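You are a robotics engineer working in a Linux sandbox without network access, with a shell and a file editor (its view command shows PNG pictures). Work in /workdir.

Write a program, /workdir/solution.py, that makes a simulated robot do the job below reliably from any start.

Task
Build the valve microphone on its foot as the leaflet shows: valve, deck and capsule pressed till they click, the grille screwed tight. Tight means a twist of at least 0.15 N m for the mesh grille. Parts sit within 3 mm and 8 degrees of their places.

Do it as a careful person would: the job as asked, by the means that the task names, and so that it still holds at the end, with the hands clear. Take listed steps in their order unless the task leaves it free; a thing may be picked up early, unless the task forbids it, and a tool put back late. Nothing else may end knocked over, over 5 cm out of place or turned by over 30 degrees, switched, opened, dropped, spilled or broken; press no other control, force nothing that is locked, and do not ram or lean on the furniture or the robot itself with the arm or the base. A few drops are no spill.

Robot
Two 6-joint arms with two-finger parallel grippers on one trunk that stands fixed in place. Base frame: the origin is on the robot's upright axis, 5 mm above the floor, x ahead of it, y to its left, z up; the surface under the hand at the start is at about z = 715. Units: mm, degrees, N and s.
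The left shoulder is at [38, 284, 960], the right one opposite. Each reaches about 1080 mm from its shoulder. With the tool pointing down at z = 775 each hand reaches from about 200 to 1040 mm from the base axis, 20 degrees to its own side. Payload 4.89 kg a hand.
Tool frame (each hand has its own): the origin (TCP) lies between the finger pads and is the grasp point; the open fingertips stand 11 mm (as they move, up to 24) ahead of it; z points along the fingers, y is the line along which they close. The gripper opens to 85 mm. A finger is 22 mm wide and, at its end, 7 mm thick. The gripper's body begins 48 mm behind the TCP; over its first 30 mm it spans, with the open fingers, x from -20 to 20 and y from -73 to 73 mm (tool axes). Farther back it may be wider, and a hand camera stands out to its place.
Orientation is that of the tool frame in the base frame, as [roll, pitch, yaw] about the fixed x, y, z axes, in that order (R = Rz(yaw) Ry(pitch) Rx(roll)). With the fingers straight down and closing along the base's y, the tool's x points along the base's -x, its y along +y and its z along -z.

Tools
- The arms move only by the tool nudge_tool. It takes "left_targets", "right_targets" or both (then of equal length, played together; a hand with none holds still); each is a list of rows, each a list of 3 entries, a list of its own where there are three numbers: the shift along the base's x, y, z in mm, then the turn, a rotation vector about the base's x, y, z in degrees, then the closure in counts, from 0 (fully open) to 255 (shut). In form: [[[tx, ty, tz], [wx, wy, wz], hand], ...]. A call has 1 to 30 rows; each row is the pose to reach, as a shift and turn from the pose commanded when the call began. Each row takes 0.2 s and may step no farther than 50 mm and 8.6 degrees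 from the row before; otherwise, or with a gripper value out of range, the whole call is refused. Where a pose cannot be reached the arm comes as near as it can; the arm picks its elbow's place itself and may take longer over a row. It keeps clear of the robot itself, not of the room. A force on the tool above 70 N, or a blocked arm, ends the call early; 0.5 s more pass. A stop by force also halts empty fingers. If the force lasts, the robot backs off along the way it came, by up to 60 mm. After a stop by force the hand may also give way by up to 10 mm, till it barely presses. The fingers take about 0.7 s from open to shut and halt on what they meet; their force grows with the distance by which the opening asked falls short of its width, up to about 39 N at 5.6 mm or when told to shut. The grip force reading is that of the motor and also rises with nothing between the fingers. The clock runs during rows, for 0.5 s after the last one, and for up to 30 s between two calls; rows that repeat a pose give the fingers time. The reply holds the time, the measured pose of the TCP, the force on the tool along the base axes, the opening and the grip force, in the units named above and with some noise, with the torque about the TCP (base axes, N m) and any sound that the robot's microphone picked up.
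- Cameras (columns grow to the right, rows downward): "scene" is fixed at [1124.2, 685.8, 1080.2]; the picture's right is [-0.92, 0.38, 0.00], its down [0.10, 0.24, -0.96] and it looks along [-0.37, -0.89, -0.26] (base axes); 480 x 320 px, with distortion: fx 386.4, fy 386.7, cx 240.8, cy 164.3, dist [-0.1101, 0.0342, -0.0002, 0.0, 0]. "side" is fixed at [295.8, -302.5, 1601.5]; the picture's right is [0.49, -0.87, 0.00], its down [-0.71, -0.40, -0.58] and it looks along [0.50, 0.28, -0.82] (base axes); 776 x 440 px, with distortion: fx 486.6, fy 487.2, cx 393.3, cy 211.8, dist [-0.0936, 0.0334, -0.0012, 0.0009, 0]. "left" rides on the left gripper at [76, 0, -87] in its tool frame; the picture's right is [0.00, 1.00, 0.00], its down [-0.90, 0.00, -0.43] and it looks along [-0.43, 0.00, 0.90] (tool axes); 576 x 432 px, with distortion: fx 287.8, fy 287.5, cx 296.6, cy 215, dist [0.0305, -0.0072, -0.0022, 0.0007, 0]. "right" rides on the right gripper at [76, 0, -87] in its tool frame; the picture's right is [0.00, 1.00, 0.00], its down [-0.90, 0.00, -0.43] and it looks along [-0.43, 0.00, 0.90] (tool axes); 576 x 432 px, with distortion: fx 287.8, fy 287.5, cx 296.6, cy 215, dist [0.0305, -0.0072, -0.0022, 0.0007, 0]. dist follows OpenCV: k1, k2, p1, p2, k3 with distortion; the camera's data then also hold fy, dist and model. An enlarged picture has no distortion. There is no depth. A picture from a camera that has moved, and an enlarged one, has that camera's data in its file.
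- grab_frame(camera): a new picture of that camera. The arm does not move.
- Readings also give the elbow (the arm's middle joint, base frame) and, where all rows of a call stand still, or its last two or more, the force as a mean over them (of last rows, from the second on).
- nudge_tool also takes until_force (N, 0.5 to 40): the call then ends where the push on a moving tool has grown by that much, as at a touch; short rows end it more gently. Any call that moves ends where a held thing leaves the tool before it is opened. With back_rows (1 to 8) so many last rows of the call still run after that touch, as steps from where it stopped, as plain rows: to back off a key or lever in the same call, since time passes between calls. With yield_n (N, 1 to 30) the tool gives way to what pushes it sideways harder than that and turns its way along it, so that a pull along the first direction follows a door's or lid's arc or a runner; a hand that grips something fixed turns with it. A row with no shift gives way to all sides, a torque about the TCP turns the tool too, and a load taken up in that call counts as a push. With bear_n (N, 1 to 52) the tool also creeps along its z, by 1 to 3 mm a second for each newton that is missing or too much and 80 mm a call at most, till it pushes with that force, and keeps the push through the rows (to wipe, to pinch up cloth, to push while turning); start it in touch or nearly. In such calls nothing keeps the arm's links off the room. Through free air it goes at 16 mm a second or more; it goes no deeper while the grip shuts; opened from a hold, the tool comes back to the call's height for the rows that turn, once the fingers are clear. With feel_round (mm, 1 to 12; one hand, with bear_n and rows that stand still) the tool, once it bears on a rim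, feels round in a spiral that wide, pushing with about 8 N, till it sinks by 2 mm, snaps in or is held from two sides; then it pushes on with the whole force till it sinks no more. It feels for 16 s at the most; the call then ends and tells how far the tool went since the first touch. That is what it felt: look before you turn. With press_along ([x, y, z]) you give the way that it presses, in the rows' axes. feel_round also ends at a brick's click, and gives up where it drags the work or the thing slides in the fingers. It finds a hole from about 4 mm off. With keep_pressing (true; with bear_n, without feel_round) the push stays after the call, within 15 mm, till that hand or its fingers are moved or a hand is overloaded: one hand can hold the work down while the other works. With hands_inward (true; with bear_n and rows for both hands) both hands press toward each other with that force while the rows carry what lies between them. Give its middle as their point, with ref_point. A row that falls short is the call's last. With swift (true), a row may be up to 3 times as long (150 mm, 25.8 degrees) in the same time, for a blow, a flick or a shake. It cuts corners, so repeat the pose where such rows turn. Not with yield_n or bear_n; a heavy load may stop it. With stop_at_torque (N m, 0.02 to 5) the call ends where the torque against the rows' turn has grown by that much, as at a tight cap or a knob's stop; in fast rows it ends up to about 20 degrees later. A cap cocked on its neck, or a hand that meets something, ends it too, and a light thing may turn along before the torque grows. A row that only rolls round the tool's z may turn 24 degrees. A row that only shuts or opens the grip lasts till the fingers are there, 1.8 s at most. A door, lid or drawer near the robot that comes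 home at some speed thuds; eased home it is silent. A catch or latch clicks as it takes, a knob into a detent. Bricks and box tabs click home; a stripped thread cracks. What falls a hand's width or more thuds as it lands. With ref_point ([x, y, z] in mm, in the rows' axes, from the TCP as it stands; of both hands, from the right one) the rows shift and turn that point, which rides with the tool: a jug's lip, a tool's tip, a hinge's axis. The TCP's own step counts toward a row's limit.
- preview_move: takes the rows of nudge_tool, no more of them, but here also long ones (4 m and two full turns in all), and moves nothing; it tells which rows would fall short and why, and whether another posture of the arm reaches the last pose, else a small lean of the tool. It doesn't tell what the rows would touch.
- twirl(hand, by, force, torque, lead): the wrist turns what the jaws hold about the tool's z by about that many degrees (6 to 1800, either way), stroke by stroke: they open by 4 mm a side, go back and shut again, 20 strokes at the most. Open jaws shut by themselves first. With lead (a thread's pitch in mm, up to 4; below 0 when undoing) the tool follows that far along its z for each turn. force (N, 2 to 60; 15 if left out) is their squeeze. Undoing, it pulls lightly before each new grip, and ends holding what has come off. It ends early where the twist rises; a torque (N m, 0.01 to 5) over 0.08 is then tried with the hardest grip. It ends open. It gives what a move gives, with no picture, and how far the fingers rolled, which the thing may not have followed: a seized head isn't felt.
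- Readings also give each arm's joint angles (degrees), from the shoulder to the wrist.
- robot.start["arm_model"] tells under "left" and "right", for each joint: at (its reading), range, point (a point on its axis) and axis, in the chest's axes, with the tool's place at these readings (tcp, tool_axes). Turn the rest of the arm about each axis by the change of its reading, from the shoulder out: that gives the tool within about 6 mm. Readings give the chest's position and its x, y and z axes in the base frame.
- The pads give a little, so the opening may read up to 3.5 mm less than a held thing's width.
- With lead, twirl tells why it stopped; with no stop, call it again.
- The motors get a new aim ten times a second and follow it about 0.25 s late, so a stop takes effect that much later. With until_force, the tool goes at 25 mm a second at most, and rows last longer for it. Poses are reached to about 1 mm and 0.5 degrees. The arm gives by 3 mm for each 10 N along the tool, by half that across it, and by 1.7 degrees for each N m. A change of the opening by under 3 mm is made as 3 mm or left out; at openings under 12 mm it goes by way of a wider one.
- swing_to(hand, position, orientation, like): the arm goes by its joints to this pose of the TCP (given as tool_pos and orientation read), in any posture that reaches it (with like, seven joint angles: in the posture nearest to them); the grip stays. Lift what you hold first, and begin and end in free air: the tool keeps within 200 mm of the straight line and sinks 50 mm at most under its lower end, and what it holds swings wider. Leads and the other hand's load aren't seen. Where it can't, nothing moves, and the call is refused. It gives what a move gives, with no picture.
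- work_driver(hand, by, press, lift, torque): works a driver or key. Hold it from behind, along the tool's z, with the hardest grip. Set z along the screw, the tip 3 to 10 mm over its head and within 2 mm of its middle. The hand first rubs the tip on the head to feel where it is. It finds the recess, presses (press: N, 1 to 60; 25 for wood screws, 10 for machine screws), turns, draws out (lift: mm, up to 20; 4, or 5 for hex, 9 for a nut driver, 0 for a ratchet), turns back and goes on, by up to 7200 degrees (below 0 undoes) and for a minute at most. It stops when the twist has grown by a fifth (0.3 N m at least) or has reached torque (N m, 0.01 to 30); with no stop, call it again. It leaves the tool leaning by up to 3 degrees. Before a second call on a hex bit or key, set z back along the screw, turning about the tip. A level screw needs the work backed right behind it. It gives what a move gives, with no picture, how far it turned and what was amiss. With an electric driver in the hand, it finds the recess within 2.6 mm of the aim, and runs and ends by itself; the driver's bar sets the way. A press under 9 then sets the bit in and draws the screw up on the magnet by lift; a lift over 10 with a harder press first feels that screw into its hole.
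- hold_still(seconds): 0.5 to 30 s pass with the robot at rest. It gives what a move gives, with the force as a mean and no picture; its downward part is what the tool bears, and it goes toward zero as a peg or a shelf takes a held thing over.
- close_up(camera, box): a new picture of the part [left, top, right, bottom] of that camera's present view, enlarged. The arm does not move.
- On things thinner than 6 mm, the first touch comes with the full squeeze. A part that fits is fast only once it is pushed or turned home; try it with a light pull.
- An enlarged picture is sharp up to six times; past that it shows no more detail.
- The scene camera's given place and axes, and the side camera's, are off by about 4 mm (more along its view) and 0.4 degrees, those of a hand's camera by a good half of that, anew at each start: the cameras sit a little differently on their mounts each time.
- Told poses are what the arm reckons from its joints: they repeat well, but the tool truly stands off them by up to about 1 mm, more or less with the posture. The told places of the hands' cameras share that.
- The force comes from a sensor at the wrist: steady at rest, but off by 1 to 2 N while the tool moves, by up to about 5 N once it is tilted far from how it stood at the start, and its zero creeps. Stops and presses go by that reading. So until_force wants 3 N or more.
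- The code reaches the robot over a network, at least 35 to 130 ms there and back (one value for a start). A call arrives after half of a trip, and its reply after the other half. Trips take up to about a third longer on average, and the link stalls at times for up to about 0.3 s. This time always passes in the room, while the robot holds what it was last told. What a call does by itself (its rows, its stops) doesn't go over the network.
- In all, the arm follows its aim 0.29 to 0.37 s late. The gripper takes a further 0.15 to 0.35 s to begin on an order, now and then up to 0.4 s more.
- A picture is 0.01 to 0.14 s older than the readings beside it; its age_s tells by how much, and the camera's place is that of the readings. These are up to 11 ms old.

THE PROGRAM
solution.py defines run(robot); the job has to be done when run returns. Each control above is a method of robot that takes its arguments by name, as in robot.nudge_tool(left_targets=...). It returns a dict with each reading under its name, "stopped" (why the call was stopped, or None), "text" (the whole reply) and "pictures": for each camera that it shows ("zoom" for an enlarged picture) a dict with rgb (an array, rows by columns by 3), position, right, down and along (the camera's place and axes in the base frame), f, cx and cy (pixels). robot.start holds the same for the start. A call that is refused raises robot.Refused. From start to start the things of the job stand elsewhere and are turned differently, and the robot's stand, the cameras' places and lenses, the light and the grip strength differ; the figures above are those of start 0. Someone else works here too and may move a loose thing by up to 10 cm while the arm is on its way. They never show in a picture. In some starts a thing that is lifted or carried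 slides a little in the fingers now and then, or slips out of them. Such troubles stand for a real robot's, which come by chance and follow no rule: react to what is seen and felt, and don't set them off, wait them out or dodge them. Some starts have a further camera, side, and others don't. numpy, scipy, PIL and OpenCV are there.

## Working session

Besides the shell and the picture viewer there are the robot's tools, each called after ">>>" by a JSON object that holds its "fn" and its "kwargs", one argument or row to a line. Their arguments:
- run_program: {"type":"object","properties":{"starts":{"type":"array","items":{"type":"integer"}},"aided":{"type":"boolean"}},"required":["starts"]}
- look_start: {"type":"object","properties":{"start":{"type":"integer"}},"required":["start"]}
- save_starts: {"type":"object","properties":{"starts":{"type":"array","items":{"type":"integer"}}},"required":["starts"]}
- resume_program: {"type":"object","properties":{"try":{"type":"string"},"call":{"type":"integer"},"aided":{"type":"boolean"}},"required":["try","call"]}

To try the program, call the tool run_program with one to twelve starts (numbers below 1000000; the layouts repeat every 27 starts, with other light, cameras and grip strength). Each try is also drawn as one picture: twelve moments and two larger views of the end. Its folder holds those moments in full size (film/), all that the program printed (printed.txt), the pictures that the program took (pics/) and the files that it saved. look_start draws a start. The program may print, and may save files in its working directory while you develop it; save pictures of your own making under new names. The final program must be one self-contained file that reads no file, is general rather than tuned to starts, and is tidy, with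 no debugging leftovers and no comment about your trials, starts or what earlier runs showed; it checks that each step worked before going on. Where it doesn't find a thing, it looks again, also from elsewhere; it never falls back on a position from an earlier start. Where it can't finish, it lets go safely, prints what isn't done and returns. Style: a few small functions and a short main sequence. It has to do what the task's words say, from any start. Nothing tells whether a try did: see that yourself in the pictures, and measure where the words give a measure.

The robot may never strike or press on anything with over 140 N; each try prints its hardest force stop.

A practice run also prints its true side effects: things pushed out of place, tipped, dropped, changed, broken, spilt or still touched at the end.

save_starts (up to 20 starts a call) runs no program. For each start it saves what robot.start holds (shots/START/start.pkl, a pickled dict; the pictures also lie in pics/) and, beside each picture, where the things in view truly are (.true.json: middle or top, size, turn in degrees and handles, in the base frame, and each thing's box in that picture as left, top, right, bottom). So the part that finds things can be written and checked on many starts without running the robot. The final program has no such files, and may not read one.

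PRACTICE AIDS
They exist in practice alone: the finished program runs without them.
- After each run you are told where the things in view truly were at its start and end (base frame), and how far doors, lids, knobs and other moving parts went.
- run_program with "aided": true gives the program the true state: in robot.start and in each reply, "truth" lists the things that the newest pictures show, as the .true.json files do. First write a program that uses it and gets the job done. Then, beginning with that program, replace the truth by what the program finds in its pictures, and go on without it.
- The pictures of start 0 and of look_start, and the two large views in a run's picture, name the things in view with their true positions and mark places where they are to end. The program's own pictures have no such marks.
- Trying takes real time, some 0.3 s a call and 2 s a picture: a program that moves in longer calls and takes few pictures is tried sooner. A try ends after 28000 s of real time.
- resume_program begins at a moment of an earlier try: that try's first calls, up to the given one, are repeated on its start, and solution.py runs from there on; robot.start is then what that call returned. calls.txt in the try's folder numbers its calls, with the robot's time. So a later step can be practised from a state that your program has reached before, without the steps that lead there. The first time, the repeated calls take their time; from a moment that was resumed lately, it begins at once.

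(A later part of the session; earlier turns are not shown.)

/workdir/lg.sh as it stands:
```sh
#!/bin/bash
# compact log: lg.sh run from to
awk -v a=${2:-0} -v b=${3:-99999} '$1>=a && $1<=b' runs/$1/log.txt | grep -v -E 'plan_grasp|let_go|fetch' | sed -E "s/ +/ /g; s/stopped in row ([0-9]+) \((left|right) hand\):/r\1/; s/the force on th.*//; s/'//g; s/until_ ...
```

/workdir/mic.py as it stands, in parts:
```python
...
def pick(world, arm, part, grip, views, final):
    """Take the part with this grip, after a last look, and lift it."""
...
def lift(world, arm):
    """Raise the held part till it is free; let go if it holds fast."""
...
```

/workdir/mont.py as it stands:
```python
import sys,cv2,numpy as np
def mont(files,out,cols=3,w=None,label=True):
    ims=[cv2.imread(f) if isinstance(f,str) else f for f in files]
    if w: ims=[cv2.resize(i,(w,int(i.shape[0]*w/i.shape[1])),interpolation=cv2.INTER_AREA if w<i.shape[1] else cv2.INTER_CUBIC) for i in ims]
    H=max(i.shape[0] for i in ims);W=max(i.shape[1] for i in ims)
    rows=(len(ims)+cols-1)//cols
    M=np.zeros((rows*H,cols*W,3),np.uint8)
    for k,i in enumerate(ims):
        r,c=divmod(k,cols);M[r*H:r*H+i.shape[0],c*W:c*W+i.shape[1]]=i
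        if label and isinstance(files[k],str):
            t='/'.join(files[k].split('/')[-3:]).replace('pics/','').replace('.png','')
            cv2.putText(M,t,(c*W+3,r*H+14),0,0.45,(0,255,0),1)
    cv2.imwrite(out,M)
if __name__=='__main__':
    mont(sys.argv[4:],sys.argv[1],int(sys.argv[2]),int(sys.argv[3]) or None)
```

>>> {"fn": "run_program", "kwargs": {
  "starts": [48,50,51,74,75,76,77,78,79,80]
}}

```text
start 48: the program ran to its end; ended at 941 s after 615 calls; force stops 0; side effects: none; picture: runs/099_start48/film.png
truly, at the start (base frame, mm): transformer can middle [1054.0, 147.0, 736.0], turned 12.0 degrees; round circuit card middle [890.0, 286.0, 732.0], turned 121.0 degrees; trim ring middle [697.0, 135.0, 727.0], turned 63.0 degrees; body tube middle [668.0, 10.0, 757.0], turned 131.0 degrees; foam windscreen middle [882.0, 20.0, 752.0], turned -135.0 degrees; miniature valve middle [931.0, 221.0, 748.0], turned -135.0 degrees; capsule deck middle [774.0, 212.0, 731.0], turned -50.0 degrees; microphone capsule middle [918.0, 59.0, 735.0], turned 38.0 degrees; mesh grille middle [759.0, 22.0, 751.0], turned 36.0 degrees; yellow duster middle [765.0, -204.0, 731.0], its own corners [[700.0, -272.0, 714.0], [763.0, -186.0, 714.0], [880.0, -183.0, 714.0], [754.0, -308.0, 714.0]], 30% lying open; coiled lead middle [865.0, -400.0, 1123.0], turned -45.0 degrees
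truly, at the end (base frame, mm): transformer can middle [862.0, 151.0, 788.0], turned 71.0 degrees; round circuit card middle [862.0, 152.0, 807.0], turned 44.0 degrees; trim ring middle [862.0, 152.0, 776.0], turned -75.0 degrees; body tube middle [862.0, 152.0, 824.0], turned 137.0 degrees; foam windscreen middle [863.0, 152.0, 909.0], turned -127.0 degrees; miniature valve middle [862.0, 152.0, 826.0], turned 152.0 degrees; capsule deck middle [862.0, 151.0, 867.0], turned -135.0 degrees; microphone capsule middle [862.0, 151.0, 879.0], turned 39.0 degrees; mesh grille middle [862.0, 151.0, 894.0], turned -60.0 degrees; coiled lead middle [865.0, -400.0, 1123.0], turned -45.0 degrees
Mishap: the capsule does not sit in the fingers as it should
built 9 t 941.4 real 1078 gril@472 foam@582 MB 281

start 50: the program ran to its end; ended at 1363 s after 964 calls; force stops 0; side effects: none; picture: runs/099_start50/film.png
truly, at the start (base frame, mm): transformer can middle [714.0, -119.0, 741.0], turned 78.0 degrees; round circuit card middle [871.0, -48.0, 731.0], turned -103.0 degrees; trim ring middle [572.0, -224.0, 733.0], turned -15.0 degrees; body tube middle [571.0, -409.0, 742.0], turned -51.0 degrees; foam windscreen middle [727.0, -345.0, 756.0], turned -141.0 degrees; miniature valve middle [805.0, -155.0, 753.0], turned -141.0 degrees; capsule deck middle [940.0, -126.0, 726.0], turned -62.0 degrees; microphone capsule middle [854.0, -358.0, 727.0], turned 79.0 degrees; mesh grille middle [489.0, -268.0, 748.0], turned 71.0 degrees; coiled lead middle [669.0, -765.0, 1127.0], turned -51.0 degrees; yellow duster middle [591.0, -559.0, 734.0], its own corners [[519.0, -619.0, 718.0], [591.0, -541.0, 718.0], [708.0, -550.0, 718.0], [569.0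, -661.0, 718.0]], 30% lying open; microphone foot middle [728.0, -218.0, 798.0], turned -141.0 degrees; microphone job board middle [742.0, -236.0, 723.0], turned -141.0 degrees
truly, at the end (base frame, mm): transformer can middle [728.0, -218.0, 792.0], turned 174.0 degrees; round circuit card middle [728.0, -218.0, 810.0], turned -142.0 degrees; trim ring middle [728.0, -217.0, 780.0], turned -32.0 degrees; body tube middle [727.0, -218.0, 828.0], turned -67.0 degrees; foam windscreen middle [727.0, -218.0, 912.0], turned -147.0 degrees; miniature valve middle [728.0, -218.0, 829.0], turned -18.0 degrees; capsule deck middle [728.0, -218.0, 870.0], turned 38.0 degrees; microphone capsule middle [728.0, -218.0, 881.0], turned 82.0 degrees; mesh grille middle [728.0, -218.0, 896.0], turned 23.0 degrees; coiled lead middle [669.0, -765.0, 1127.0], turned -51.0 degrees; yellow duster middle [591.0, -559.0, 734.0], its own corners [[519.0, -619.0, 718.0], [591.0, -541.0, 718.0], [708.0, -550.0, 718.0], [569.0, -661.0, 718.0]], 30% lying open
Mishap: the fingers missed the can
Mishap: the grille is not where it was
Mishap: the foam slipped out of the fingers
Mishap: the foam slipped out of the fingers
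built 9 t 1362.8 real 1658 gril@473 foam@719 MB 348

start 51: the program ran to its end; ended at 912 s after 583 calls; force stops 0; side effects: none; picture: runs/099_start51/film.png
truly, at the start (base frame, mm): transformer can middle [813.0, 46.0, 740.0], turned 1.0 degrees; round circuit card middle [799.0, 94.0, 737.0], turned -133.0 degrees; trim ring middle [482.0, -57.0, 735.0], turned -115.0 degrees; body tube middle [569.0, -63.0, 784.0], turned -87.0 degrees; foam windscreen middle [638.0, -172.0, 768.0], turned 173.0 degrees; miniature valve middle [863.0, -65.0, 764.0], turned -179.0 degrees; capsule deck middle [1013.0, 8.0, 739.0], turned 136.0 degrees; microphone capsule middle [824.0, -180.0, 752.0], turned 68.0 degrees; mesh grille middle [525.0, -130.0, 755.0], turned 89.0 degrees; yellow duster middle [444.0, -249.0, 747.0], its own corners [[350.0, -251.0, 731.0], [455.0, -235.0, 731.0], [541.0, -315.0, 731.0], [363.0, -315.0, 731.0]], 30% lying open; coiled lead middle [377.0, -459.0, 1140.0], turned -89.0 degrees; microphone foot middle [762.0, -66.0, 808.0], turned -179.0 degrees
truly, at the end (base frame, mm): transformer can middle [761.0, -66.0, 802.0], turned -3.0 degrees; round circuit card middle [762.0, -67.0, 820.0], turned 0.0 degrees; trim ring middle [762.0, -66.0, 791.0], turned -117.0 degrees; body tube middle [762.0, -66.0, 837.0], turned -88.0 degrees; foam windscreen middle [762.0, -66.0, 918.0], turned 174.0 degrees; miniature valve middle [762.0, -67.0, 838.0], turned -146.0 degrees; capsule deck middle [762.0, -67.0, 877.0], turned 180.0 degrees; microphone capsule middle [762.0, -67.0, 888.0], turned 63.0 degrees; mesh grille middle [762.0, -67.0, 903.0], turned 168.0 degrees; coiled lead middle [377.0, -459.0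, 1140.0], turned -89.0 degrees; yellow duster middle [444.0, -249.0, 747.0], its own corners [[350.0, -251.0, 731.0], [455.0, -235.0, 731.0], [541.0, -315.0, 731.0], [363.0, -315.0, 731.0]], 30% lying open
Mishap: the ring has been moved
built 9 t 912.0 real 1020 gril@467 foam@548 MB 283

start 74: the program ran to its end; ended at 923 s after 564 calls; force stops 0; side effects: none; picture: runs/099_start74/film.png
truly, at the start (base frame, mm): transformer can middle [777.0, 280.0, 739.0], turned -68.0 degrees; round circuit card middle [1106.0, 247.0, 748.0], turned -115.0 degrees; trim ring middle [809.0, 129.0, 746.0], turned 136.0 degrees; body tube middle [671.0, 205.0, 751.0], turned -139.0 degrees; foam windscreen middle [885.0, 77.0, 766.0], turned -137.0 degrees; miniature valve middle [948.0, 278.0, 763.0], turned -137.0 degrees; capsule deck middle [964.0, 101.0, 750.0], turned -117.0 degrees; microphone capsule middle [974.0, 434.0, 738.0], turned 55.0 degrees; mesh grille middle [676.0, -3.0, 752.0], turned -41.0 degrees; yellow duster middle [763.0, -142.0, 746.0], its own corners [[695.0, -207.0, 729.0], [762.0, -124.0, 729.0], [879.0, -125.0, 729.0], [749.0, -246.0, 729.0]], 30% lying open; coiled lead middle [856.0, -342.0, 1138.0], turned -47.0 degrees
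truly, at the end (base frame, mm): transformer can middle [875.0, 208.0, 800.0], turned -134.0 degrees; round circuit card middle [875.0, 209.0, 817.0], turned -138.0 degrees; trim ring middle [874.0, 208.0, 788.0], turned 133.0 degrees; body tube middle [875.0, 208.0, 833.0], turned 87.0 degrees; foam windscreen middle [874.0, 210.0, 913.0], turned -134.0 degrees; miniature valve middle [875.0, 209.0, 835.0], turned -152.0 degrees; capsule deck middle [874.0, 209.0, 873.0], turned -137.0 degrees; microphone capsule middle [874.0, 209.0, 884.0], turned 52.0 degrees; mesh grille middle [874.0, 209.0, 898.0], turned 25.0 degrees
built 9 t 923.2 real 1086 gril@400 foam@529 MB 255

start 75: the program ran to its end; ended at 1117 s after 717 calls; force stops 0; side effects: none; picture: runs/099_start75/film.png
truly, at the start (base frame, mm): transformer can middle [1054.0, 147.0, 736.0], turned 12.0 degrees; round circuit card middle [890.0, 286.0, 732.0], turned 121.0 degrees; trim ring middle [697.0, 135.0, 727.0], turned 63.0 degrees; body tube middle [668.0, 10.0, 757.0], turned 131.0 degrees; foam windscreen middle [882.0, 20.0, 752.0], turned -135.0 degrees; miniature valve middle [931.0, 221.0, 748.0], turned -135.0 degrees; capsule deck middle [774.0, 212.0, 731.0], turned -50.0 degrees; microphone capsule middle [918.0, 59.0, 735.0], turned 38.0 degrees; mesh grille middle [759.0, 22.0, 751.0], turned 36.0 degrees; coiled lead middle [865.0, -400.0, 1123.0], turned -45.0 degrees; yellow duster middle [765.0, -204.0, 731.0], its own corners [[700.0, -272.0, 714.0], [763.0, -186.0, 714.0], [880.0, -183.0, 714.0], [754.0, -308.0, 714.0]], 30% lying open
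truly, at the end (base frame, mm): transformer can middle [862.0, 150.0, 788.0], turned 63.0 degrees; round circuit card middle [862.0, 151.0, 807.0], turned 45.0 degrees; trim ring middle [862.0, 150.0, 776.0], turned -58.0 degrees; body tube middle [862.0, 151.0, 824.0], turned 131.0 degrees; foam windscreen middle [862.0, 151.0, 910.0], turned -136.0 degrees; miniature valve middle [862.0, 151.0, 826.0], turned -146.0 degrees; capsule deck middle [862.0, 151.0, 868.0], turned -135.0 degrees; microphone capsule middle [862.0, 151.0, 880.0], turned 41.0 degrees; mesh grille middle [862.0, 151.0, 895.0], turned -62.0 degrees; coiled lead middle [865.0, -400.0, 1123.0], turned -45.0 degrees
Mishap: the capsule does not sit in the fingers as it should
Mishap: the grille does not come free
built 9 t 1117.4 real 1307 gril@508 foam@683 MB 287

start 76: the program ran to its end; ended at 907 s after 561 calls; force stops 0; side effects: none; picture: runs/099_start76/film.png
truly, at the start (base frame, mm): transformer can middle [1025.0, -337.0, 736.0], turned 152.0 degrees; round circuit card middle [998.0, -210.0, 732.0], turned -13.0 degrees; trim ring middle [742.0, -115.0, 730.0], turned 77.0 degrees; body tube middle [540.0, -266.0, 766.0], turned 144.0 degrees; foam windscreen middle [714.0, -404.0, 762.0], turned 175.0 degrees; miniature valve middle [912.0, -317.0, 758.0], turned 175.0 degrees; capsule deck middle [974.0, -468.0, 745.0], turned 180.0 degrees; microphone capsule middle [836.0, -177.0, 734.0], turned -87.0 degrees; mesh grille middle [597.0, -365.0, 761.0], turned -97.0 degrees; coiled lead middle [383.0, -660.0, 1135.0], turned -95.0 degrees; yellow duster middle [471.0, -458.0, 742.0], its own corners [[378.0, -450.0, 726.0], [484.0, -445.0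, 726.0], [561.0, -533.0, 726.0], [384.0, -516.0, 726.0]], 30% lying open
truly, at the end (base frame, mm): transformer can middle [808.0, -307.0, 796.0], turned 158.0 degrees; round circuit card middle [808.0, -307.0, 814.0], turned -7.0 degrees; trim ring middle [808.0, -308.0, 784.0], turned 86.0 degrees; body tube middle [808.0, -308.0, 831.0], turned 138.0 degrees; foam windscreen middle [807.0, -307.0, 912.0], turned 178.0 degrees; miniature valve middle [808.0, -307.0, 832.0], turned -140.0 degrees; capsule deck middle [808.0, -307.0, 871.0], turned 172.0 degrees; microphone capsule middle [808.0, -307.0, 883.0], turned -89.0 degrees; mesh grille middle [808.0, -307.0, 897.0], turned 55.0 degrees; coiled lead middle [383.0, -660.0, 1135.0], turned -95.0 degrees; yellow duster middle [471.0, -458.0, 742.0], its own corners [[378.0, -450.0, 726.0], [484.0, -445.0, 726.0], [561.0, -533.0, 726.0], [384.0, -516.0, 726.0]], 30% lying open
Mishap: the tube is not where it was
built 9 t 907.1 real 1031 gril@442 foam@527 MB 284

start 77: the program ran to its end; ended at 893 s after 525 calls; force stops 0; side effects: none; picture: runs/099_start77/film.png
truly, at the start (base frame, mm): transformer can middle [714.0, -119.0, 741.0], turned 78.0 degrees; round circuit card middle [870.0, -50.0, 731.0], turned -109.0 degrees; trim ring middle [572.0, -224.0, 733.0], turned -15.0 degrees; body tube middle [588.0, -460.0, 742.0], turned 131.0 degrees; foam windscreen middle [727.0, -345.0, 756.0], turned -141.0 degrees; miniature valve middle [805.0, -155.0, 753.0], turned -141.0 degrees; capsule deck middle [940.0, -126.0, 726.0], turned -62.0 degrees; microphone capsule middle [854.0, -358.0, 727.0], turned 79.0 degrees; mesh grille middle [501.0, -270.0,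 749.0], turned 70.0 degrees; yellow duster middle [591.0, -559.0, 734.0], its own corners [[519.0, -619.0, 718.0], [591.0, -541.0, 718.0], [708.0, -550.0, 718.0], [569.0, -661.0, 718.0]], 31% lying open; microphone foot middle [728.0, -218.0, 798.0], turned -141.0 degrees; microphone job board middle [742.0, -236.0, 723.0], turned -141.0 degrees; coiled lead middle [669.0, -765.0, 1127.0], turned -51.0 degrees
truly, at the end (base frame, mm): transformer can middle [729.0, -218.0, 792.0], turned -157.0 degrees; round circuit card middle [729.0, -218.0, 810.0], turned -141.0 degrees; trim ring middle [729.0, -218.0, 780.0], turned -35.0 degrees; body tube middle [729.0, -218.0, 828.0], turned 102.0 degrees; foam windscreen middle [729.0, -218.0, 912.0], turned -142.0 degrees; miniature valve middle [729.0, -218.0, 829.0], turned -78.0 degrees; capsule deck middle [729.0, -218.0, 870.0], turned -141.0 degrees; microphone capsule middle [729.0, -218.0, 881.0], turned 83.0 degrees; mesh grille middle [729.0, -218.0, 896.0], turned 23.0 degrees; coiled lead middle [669.0, -765.0, 1127.0], turned -51.0 degrees; yellow duster middle [591.0, -559.0, 734.0], its own corners [[518.0, -619.0, 718.0], [591.0, -541.0, 718.0], [708.0, -550.0, 718.0], [569.0, -661.0, 718.0]], 31% lying open
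built 9 t 893.0 real 1035 gril@380 foam@492 MB 254

start 78: the program ran to its end; ended at 855 s after 501 calls; force stops 0; side effects: none; picture: runs/099_start78/film.png
truly, at the start (base frame, mm): transformer can middle [796.0, 46.0, 740.0], turned 1.0 degrees; round circuit card middle [799.0, 94.0, 737.0], turned -133.0 degrees; trim ring middle [482.0, -57.0, 735.0], turned -115.0 degrees; body tube middle [569.0, -63.0, 784.0], turned -87.0 degrees; foam windscreen middle [638.0, -172.0, 768.0], turned 173.0 degrees; miniature valve middle [863.0, -65.0, 764.0], turned -179.0 degrees; capsule deck middle [1013.0, 8.0, 739.0], turned 136.0 degrees; microphone capsule middle [824.0, -180.0, 752.0], turned 68.0 degrees; mesh grille middle [525.0, -130.0, 755.0], turned 89.0 degrees; yellow duster middle [444.0, -249.0, 747.0], its own corners [[350.0, -251.0, 731.0], [455.0, -235.0, 731.0], [541.0, -315.0, 731.0], [363.0, -315.0, 731.0]], 30% lying open; coiled lead middle [377.0, -459.0, 1140.0], turned -89.0 degrees
truly, at the end (base frame, mm): transformer can middle [762.0, -67.0, 802.0], turned -102.0 degrees; round circuit card middle [762.0, -66.0, 820.0], turned -180.0 degrees; trim ring middle [762.0, -66.0, 791.0], turned -153.0 degrees; body tube middle [763.0, -66.0, 837.0], turned -53.0 degrees; foam windscreen middle [762.0, -67.0, 917.0], turned -180.0 degrees; miniature valve middle [762.0, -66.0, 838.0], turned -141.0 degrees; capsule deck middle [762.0, -67.0, 877.0], turned -180.0 degrees; microphone capsule middle [762.0, -67.0, 888.0], turned 19.0 degrees; mesh grille middle [762.0, -67.0, 903.0], turned 171.0 degrees; coiled lead middle [377.0, -459.0, 1140.0], turned -89.0 degrees; yellow duster middle [444.0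, -249.0, 747.0], its own corners [[350.0, -251.0, 731.0], [455.0, -235.0, 731.0], [541.0, -315.0, 731.0], [363.0, -315.0, 731.0]], 30% lying open
built 9 t 854.6 real 987 gril@379 foam@465 MB 253

start 79: the program ran to its end; ended at 1335 s after 792 calls; force stops 0; side effects: none; picture: runs/099_start79/film.png
truly, at the start (base frame, mm): transformer can middle [923.0, 149.0, 737.0], turned -110.0 degrees; round circuit card middle [755.0, 0.0, 733.0], turned 100.0 degrees; trim ring middle [659.0, -121.0, 726.0], turned 112.0 degrees; body tube middle [793.0, -132.0, 768.0], turned 123.0 degrees; foam windscreen middle [881.0, -160.0, 752.0], turned -136.0 degrees; miniature valve middle [934.0, 44.0, 748.0], turned -136.0 degrees; capsule deck middle [782.0, 73.0, 722.0], turned -65.0 degrees; microphone capsule middle [1007.0, 165.0, 723.0], turned 154.0 degrees; mesh grille middle [646.0, -225.0, 738.0], turned 152.0 degrees; yellow duster middle [761.0, -380.0, 731.0], its own corners [[695.0, -447.0, 714.0], [759.0, -362.0, 714.0], [876.0, -360.0, 714.0], [749.0, -484.0, 714.0]], 30% lying open; coiled lead middle [858.0, -578.0, 1123.0], turned -46.0 degrees
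truly, at the end (base frame, mm): transformer can middle [865.0, -28.0, 787.0], turned -20.0 degrees; round circuit card middle [865.0, -28.0, 805.0], turned -136.0 degrees; trim ring middle [865.0, -28.0, 775.0], turned -157.0 degrees; body tube middle [865.0, -28.0, 822.0], turned 123.0 degrees; foam windscreen middle [865.0, -28.0, 904.0], turned -150.0 degrees; miniature valve middle [865.0, -28.0, 824.0], turned -66.0 degrees; capsule deck middle [865.0, -28.0, 863.0], turned 44.0 degrees; microphone capsule middle [865.0, -28.0, 875.0], turned 144.0 degrees; mesh grille middle [865.0, -28.0, 889.0], turned 122.0 degrees
Mishap: the deck cannot be put there with this grip
Mishap: the deck did not go home
built 9 t 1335.1 real 1579 gril@522 foam@758 MB 285

start 80: the program ran to its end; ended at 1032 s after 618 calls; force stops 0; side effects: none; picture: runs/099_start80/film.png
truly, at the start (base frame, mm): transformer can middle [896.0, 176.0, 723.0], turned 54.0 degrees; round circuit card middle [722.0, 71.0, 719.0], turned -44.0 degrees; trim ring middle [589.0, -65.0, 717.0], turned 125.0 degrees; body tube middle [710.0, -176.0, 768.0], turned 171.0 degrees; foam windscreen middle [812.0, -204.0, 751.0], turned -130.0 degrees; miniature valve middle [853.0, 16.0, 748.0], turned -130.0 degrees; capsule deck middle [687.0, -14.0, 729.0], turned 46.0 degrees; microphone capsule middle [919.0, -121.0, 734.0], turned -49.0 degrees; mesh grille middle [612.0, -241.0, 744.0], turned 64.0 degrees; yellow duster middle [720.0, -431.0, 729.0], its own corners [[661.0, -504.0, 712.0], [716.0, -413.0, 712.0], [832.0, -399.0, 712.0], [719.0, -535.0, 712.0]], 30% lying open; coiled lead middle [837.0, -617.0, 1121.0], turned -40.0 degrees; microphone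 foot middle [784.0, -68.0, 795.0], turned -130.0 degrees; microphone job board middle [804.0, -84.0, 717.0], turned -130.0 degrees
truly, at the end (base frame, mm): transformer can middle [784.0, -68.0, 789.0], turned 80.0 degrees; round circuit card middle [784.0, -67.0, 808.0], turned -130.0 degrees; trim ring middle [784.0, -67.0, 776.0], turned 140.0 degrees; body tube middle [784.0, -67.0, 826.0], turned 173.0 degrees; foam windscreen middle [783.0, -67.0, 913.0], turned -69.0 degrees; miniature valve middle [784.0, -67.0, 828.0], turned -109.0 degrees; capsule deck middle [784.0, -67.0, 870.0], turned 50.0 degrees; microphone capsule middle [784.0, -67.0, 882.0], turned -46.0 degrees; mesh grille middle [784.0, -67.0, 897.0], turned 92.0 degrees
Mishap: the grille slipped out of the fingers
built 9 t 1032.0 real 1210 gril@388 foam@578 MB 280
```

```bash
cd /workdir; grep -E "heard|!!|=====" runs/099_start75/log.txt | cut -c1-110; W=140 ./lg.sh 099_start75 508 560 | grep -v fit_nearby; for s in 48 50 51 74 76 77 78 79 80; do echo -n "$s: "; grep -oE "heard: [a-z, ]*(snap|pop)|===== (valve|deck|capsule|ring|grille|foam)" runs/099_start$s/log.txt | sed 's/heard: //; s/===== /|/' | tr '\n' ' '; echo; done
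```

```text
 172  235.2  ===== can
 201  279.3  ===== card
 229  324.9  ===== valve
 259  375.1   > heard: snap l {'bear_n': 12} [861.9, 150.8, 871.9] F [-1.2, 0.1, 11.5] M [0.07, -0.04, -0.04] 
 269  392.9  ===== deck
 310  470.8   > heard: snap l {'bear_n': 20} [861.7, 151.7, 899.6] F [-2.6, 2.8, 20.3] M [0.1, 0.03, 0.0] w 0.
 315  477.9  ===== capsule
 328  502.8    !! Lost the capsule does not sit in the fingers as it should 
 406  562.1  ===== capsule
 441  641.3   > heard: snap l {'bear_n': 44} [862.2, 150.8, 911.9] F [-1.2, 1.2, 44.5] M [0.08, 0.06, -0.01] w
 451  659.1  ===== ring
 479  713.6  ===== tube
 508  764.4  ===== grille
 534  825.2    > heard: pop l {'bear_n': 9, 'feel_round': 1.5} [861.8, 150.6, 915.6] F [0.5, 1.2, 8.2] M [0.06
 540  849.6   !! Lost the grille does not come free 
 618  906.7  ===== grille
 683 1065.5  ===== foam
 508 764.4 CHECKPOINT grille MB 281 real 837
 508 764.4 ===== grille
 508 764.4 examine left grille
 514 779.7 fit#164 examine grille 2 0.67 [0.01 0.01 0.01] [-0. 0. 0.] sw -0.18
 514 779.7 pick left grille grip(tilt 0 cost 6) 1.00
 517 787.3 fit#165 pick grille 1 0.66 [-0.51 0.13 -0.1] [0. -0. 0.] sw -0.14
 517 787.3 fit#167 pick grille 3 0.61 [-0.23 0.13 -0.36] [0. -0. 0.] sw -0.14
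 521 794.2 fit#168 fit_in_hand grille 1 0.67 [-0.43 0.04 -0.2] [0.02 -0.07 0.] sw -0.05
 521 794.2 fit#169 fit_in_hand grille 1 0.68 [-0.48 0.04 -0.14] [0.04 -0.07 0.] sw -0.12
 522 796.9 insert left
 522 796.9 lower left
 525 800.9 fit#170 fit_in_hand grille 1 0.32 [0.31 0.11 1.68] [0.01 0.22 -0.] sw -0.01
 525 800.9 fit#171 fit_in_hand grille 1 0.33 [-4.4 -1.38 -3.98] [-1.1 3.01 0.] sw -0.04
 526 800.9 fit#172 check_foot foot 1 0.76 [0.17 0.22 0.01] [-0. -0. 0.28] sw 0.09
 528 802.9 fit#173 fit_in_hand grille 1 0.41 [-0.3 -0.01 0.68] [-0.03 -0.32 0.] sw 0.01
 528 802.9 fit#174 fit_in_hand grille 1 0.36 [-0.43 0.2 0.87] [-0.64 -0.56 0.] sw -0.01
 529 802.9 fit#175 check_foot foot 1 0.73 [-0.34 0.11 0.01] [-0. -0. 0.05] sw 0.17
 531 805.1 > l {uf: 4} [861.8,151.1,915.5] F [0.1,-0.2,2.0] M [-0.03,-0.03,-0.01] w 49.0 r3 
 532 806.5 > l {uf: 9} [861.8,151.1,915.5] F [0.0,-0.2,1.6] M [-0.01,-0.08,0.0] w 49.0 r4 
 533 807.9 > l {uf: 9} [861.8,151.1,915.5] F [0.0,-0.1,2.3] M [0.02,-0.03,-0.01] w 49.0 r4 
 534 825.2 > heard: pop l {bear_n: 9,feel_round: 1.5} [861.8,150.6,915.6] F [0.5,1.2,8.2] M [0.06,0.01,-0.06] w 49.0 
 535 826.6 > l {uf: 9} [861.7,150.7,915.6] F [-0.1,-0.4,1.9] M [0.0,-0.06,-0.02] w 49.0 r4 
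 536 843.9 > l {bear_n: 9,feel_round: 2.5} [860.7,150.9,915.4] F [3.9,-0.6,7.2] M [0.0,-0.12,-0.02] w 49.0 
 537 845.3 > l {uf: 9} [860.6,151.0,915.5] F [3.3,-1.8,1.2] M [-0.01,-0.1,-0.04] w 49.0 r4 
 538 846.4 > l {uf: 6} [859.4,150.8,921.6] F [-1.2,-0.1,8.7] M [0.0,0.1,-0.04] w 49.0 r3 
 540 849.6 !! Lost the grille does not come free 
 540 849.6 empty_hands
 544 854.3 find_parts
48: |valve snap |deck snap |capsule |capsule snap |ring |grille |foam 
50: |valve snap |deck snap |capsule snap |ring |grille |grille pop snap |foam |foam |foam 
51: |valve snap |deck snap |capsule snap |ring |ring |grille |foam 
74: |valve snap |deck snap |capsule snap |ring |grille |foam 
76: |valve snap |deck snap |capsule snap |ring |grille pop snap |foam 
77: |valve snap |deck snap |capsule snap |ring |grille pop snap |foam 
78: |valve snap |deck snap |capsule snap |ring |grille pop snap |foam 
79: |valve snap |deck |deck |deck snap |capsule snap |ring |grille |foam 
80: |valve snap |deck snap |capsule snap |ring |grille |grille pop snap |foam 
```

```bash
cd /workdir
python3 mont.py v/a.png 3 480 runs/099_start75/dbg/{168,170,171}_* runs/098_start49/dbg/{165,167,168}_*; for f in runs/0[6-9]*/log.txt; do awk -v f=$f '/=====/{p=$4} /heard:.*pop/{if(p!="grille") print f,p,$1}' $f; done; W=140 ./lg.sh 099_start75 315 330 | grep -v fit_nearby; W=130 ./lg.sh 099_start79 300 400 | grep -A24 "press left deck" | cut -c1-100 | head -60
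```

```text
runs/063_start3/log.txt  56
runs/063_start3/log.txt  65
runs/063_start3/log.txt  74
runs/063_start3/log.txt  83
runs/063_start3/log.txt  145
runs/063_start3/log.txt  204
runs/064_start3/log.txt  8
runs/064_start3/log.txt  110
runs/065_start3/log.txt  46
runs/077_start38/log.txt  61
runs/077_start38/log.txt  65
runs/077_start38/log.txt  70
runs/078_start38/log.txt  123
runs/078_start38/log.txt  131
runs/079_start38/log.txt  54
runs/080_start38/log.txt  187
runs/080_start38/log.txt  227
runs/080_start38/log.txt  268
runs/080_start38/log.txt  523
runs/080_start38/log.txt  662
 315 477.9 CHECKPOINT capsule MB 255 real 555
 315 477.9 ===== capsule
 315 477.9 examine left capsule
 321 490.5 fit#94 examine capsule 2 0.69 [0.11 -0.12 0.03] [0. 0. 0.] sw -0.65
 321 490.5 pick left capsule grip(tilt 15 cost 16) 1.00
 324 496.4 fit#95 pick capsule 1 0.66 [0.29 -0.04 0.11] [0. -0. -0.] sw -0.52
 324 496.4 fit#97 pick capsule 3 0.66 [0.15 -0.01 0.06] [-0. -0. -0.] sw -0.78
 328 502.8 fit#98 fit_in_hand capsule 1 0.18 [0.45 0.29 -0.22] [0. 1.79 0.] sw -1.22
 328 502.8 fit#99 fit_in_hand capsule 1 0.19 [0.32 0.38 -0.13] [-0.02 2.56 0.] sw -0.80
 328 502.8 !! Lost the capsule does not sit in the fingers as it should 
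 328 502.8 empty_hands
 303 480.7 press left deck
 306 490.7 > l {uf: 4} [861.6,-25.5,898.4] F [-0.6,-0.1,0.4] M [0.01,-0.09,0.03] w 0.0 r12 the force
 307 493.4 > l {bear_n: 12} [861.9,-25.5,898.2] F [-1.6,0.0,12.7] M [0.03,-0.01,0.02] w 0.0 
 308 496.2 > l {bear_n: 20} [861.8,-25.4,898.2] F [-2.8,1.1,20.3] M [0.08,0.12,0.05] w 0.0 
 309 499.0 > l {bear_n: 28} [862.0,-25.7,897.9] F [-3.2,1.4,28.6] M [0.09,0.25,0.05] w 0.0 
 310 501.8 > l {bear_n: 36} [861.1,-25.1,896.7] F [-7.9,1.5,36.1] M [0.21,0.35,0.11] w 0.0 
 311 504.6 > l {bear_n: 44} [861.3,-25.1,896.6] F [-10.8,3.1,44.1] M [0.24,0.49,0.22] w 0.0 
 312 507.3 > l {bear_n: 52} [861.6,-25.0,896.2] F [-15.5,7.7,52.7] M [0.21,0.64,-0.04] w 0.0 
 313 510.1 > l {bear_n: 52} [862.4,-25.1,896.3] F [-13.6,6.9,52.3] M [0.19,0.6,0.01] w 0.0 
 314 512.9 > l {bear_n: 52} [862.7,-25.3,896.3] F [-12.6,6.4,52.1] M [0.17,0.54,0.0] w 0.0 
 315 515.7 > l {bear_n: 52} [862.7,-25.5,895.9] F [-10.8,6.9,52.2] M [0.2,0.43,-0.14] w 0.0 
 316 518.5 > l {bear_n: 52} [862.9,-25.2,895.9] F [-7.3,3.7,51.3] M [0.01,0.26,-0.05] w 0.0 
 317 521.2 > l {bear_n: 52} [862.9,-25.3,895.9] F [-4.2,4.0,52.4] M [-0.01,0.15,-0.02] w 0.0 
 318 524.0 > l {bear_n: 52} [862.7,-25.6,895.9] F [-0.5,5.9,51.9] M [0.05,0.03,-0.01] w 0.0 
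 319 526.8 > l {bear_n: 52} [863.1,-25.9,895.9] F [-2.6,4.8,52.2] M [0.06,0.13,-0.03] w 0.0 
 320 529.6 > l {bear_n: 52} [862.9,-25.7,895.9] F [0.0,1.7,51.9] M [-0.1,-0.02,-0.02] w 0.0 
 321 532.4 > l {bear_n: 52} [862.2,-25.5,895.9] F [6.1,0.9,52.9] M [-0.25,-0.2,-0.02] w 0.0 
 322 535.2 > l {bear_n: 5} [858.4,-24.6,895.7] F [2.5,0.3,5.1] M [-0.04,-0.07,0.04] w 0.0 
 324 538.5 check_seat left deck 2.50
 325 538.5 fit#95 check_seat deck 1 0.93 [1.35 -1.24 -3.03] [-0. -0.05 -0.] sw -0.86
 325 538.5 empty_hands
 329 543.9 seek_foot left
 343 583.9 fit#97 seek_foot foot 3 0.75 [-0.45 0.47 0.3] [0. -0.01 0.58] sw 0.22
 343 583.9 fit#99 seek_foot foot 3 0.75 [-0.02 0.02 -0.05] [0. -0. -0.05] sw 0.22
 343 583.9 find_parts
```

View /workdir/v/a.png

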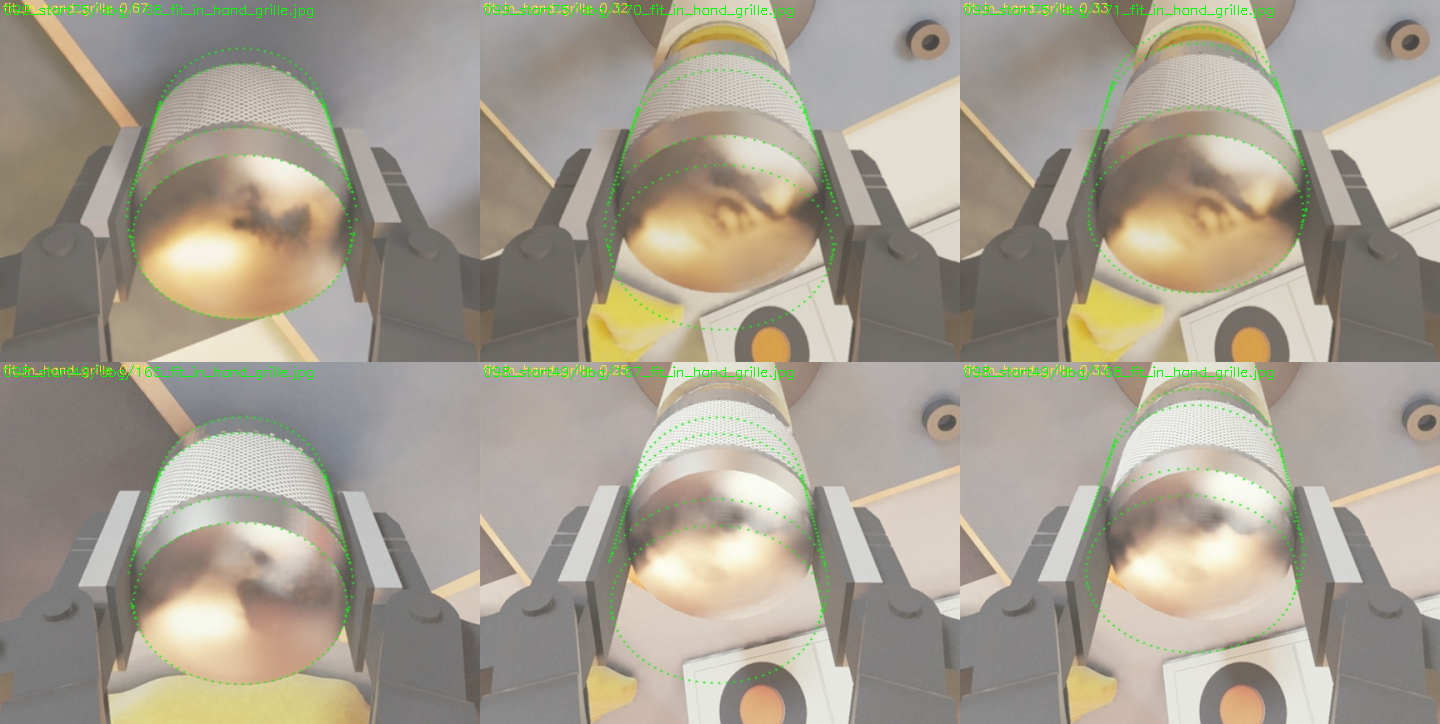

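```bash
cd /workdir; ls; wc -l src/*.py
```

```text
CK
__pycache__
bak
ck
cp.py
data
dbg
dbg1.py
dev.py
e1.py
e2.py
e3.py
e4.py
e5.py
e6.py
e7.py
e8.py
ed.py
ex1.py
ex3.py
ex4.py
ex5.py
ex6.py
ex7.py
ex8.py
lay.py
lg.sh
mic.py
mk.py
mont.py
o1
o2
old
pics
runs
sc1.py
shots
sl.sh
solution.py
src
st1.py
st2.py
start0
stub.py
t1.py
t10.py
t11.py
t2.py
t20.py
t21.py
t22.py
t23.py
t24.py
t25.py
t26.py
t27.py
t28.py
t29.py
t30.py
t31.py
t32.py
t33.py
t34.py
t35.py
t36.py
t37.py
t38.py
t39.py
t40.py
t41.py
t6.py
t7.py
t8.py
t9.py
top.py
tq.sh
tr.py
tz.sh
v
vm.py
vm2.py
vs.py
  267 src/p1_base.py
  154 src/p2_shapes.py
  185 src/p3_fit.py
  114 src/p4_stereo.py
  178 src/p5_plan.py
  142 src/p6_find.py
  146 src/p7_survey.py
  153 src/p8_grasp.py
  547 src/p9_job.py
 1886 total
```

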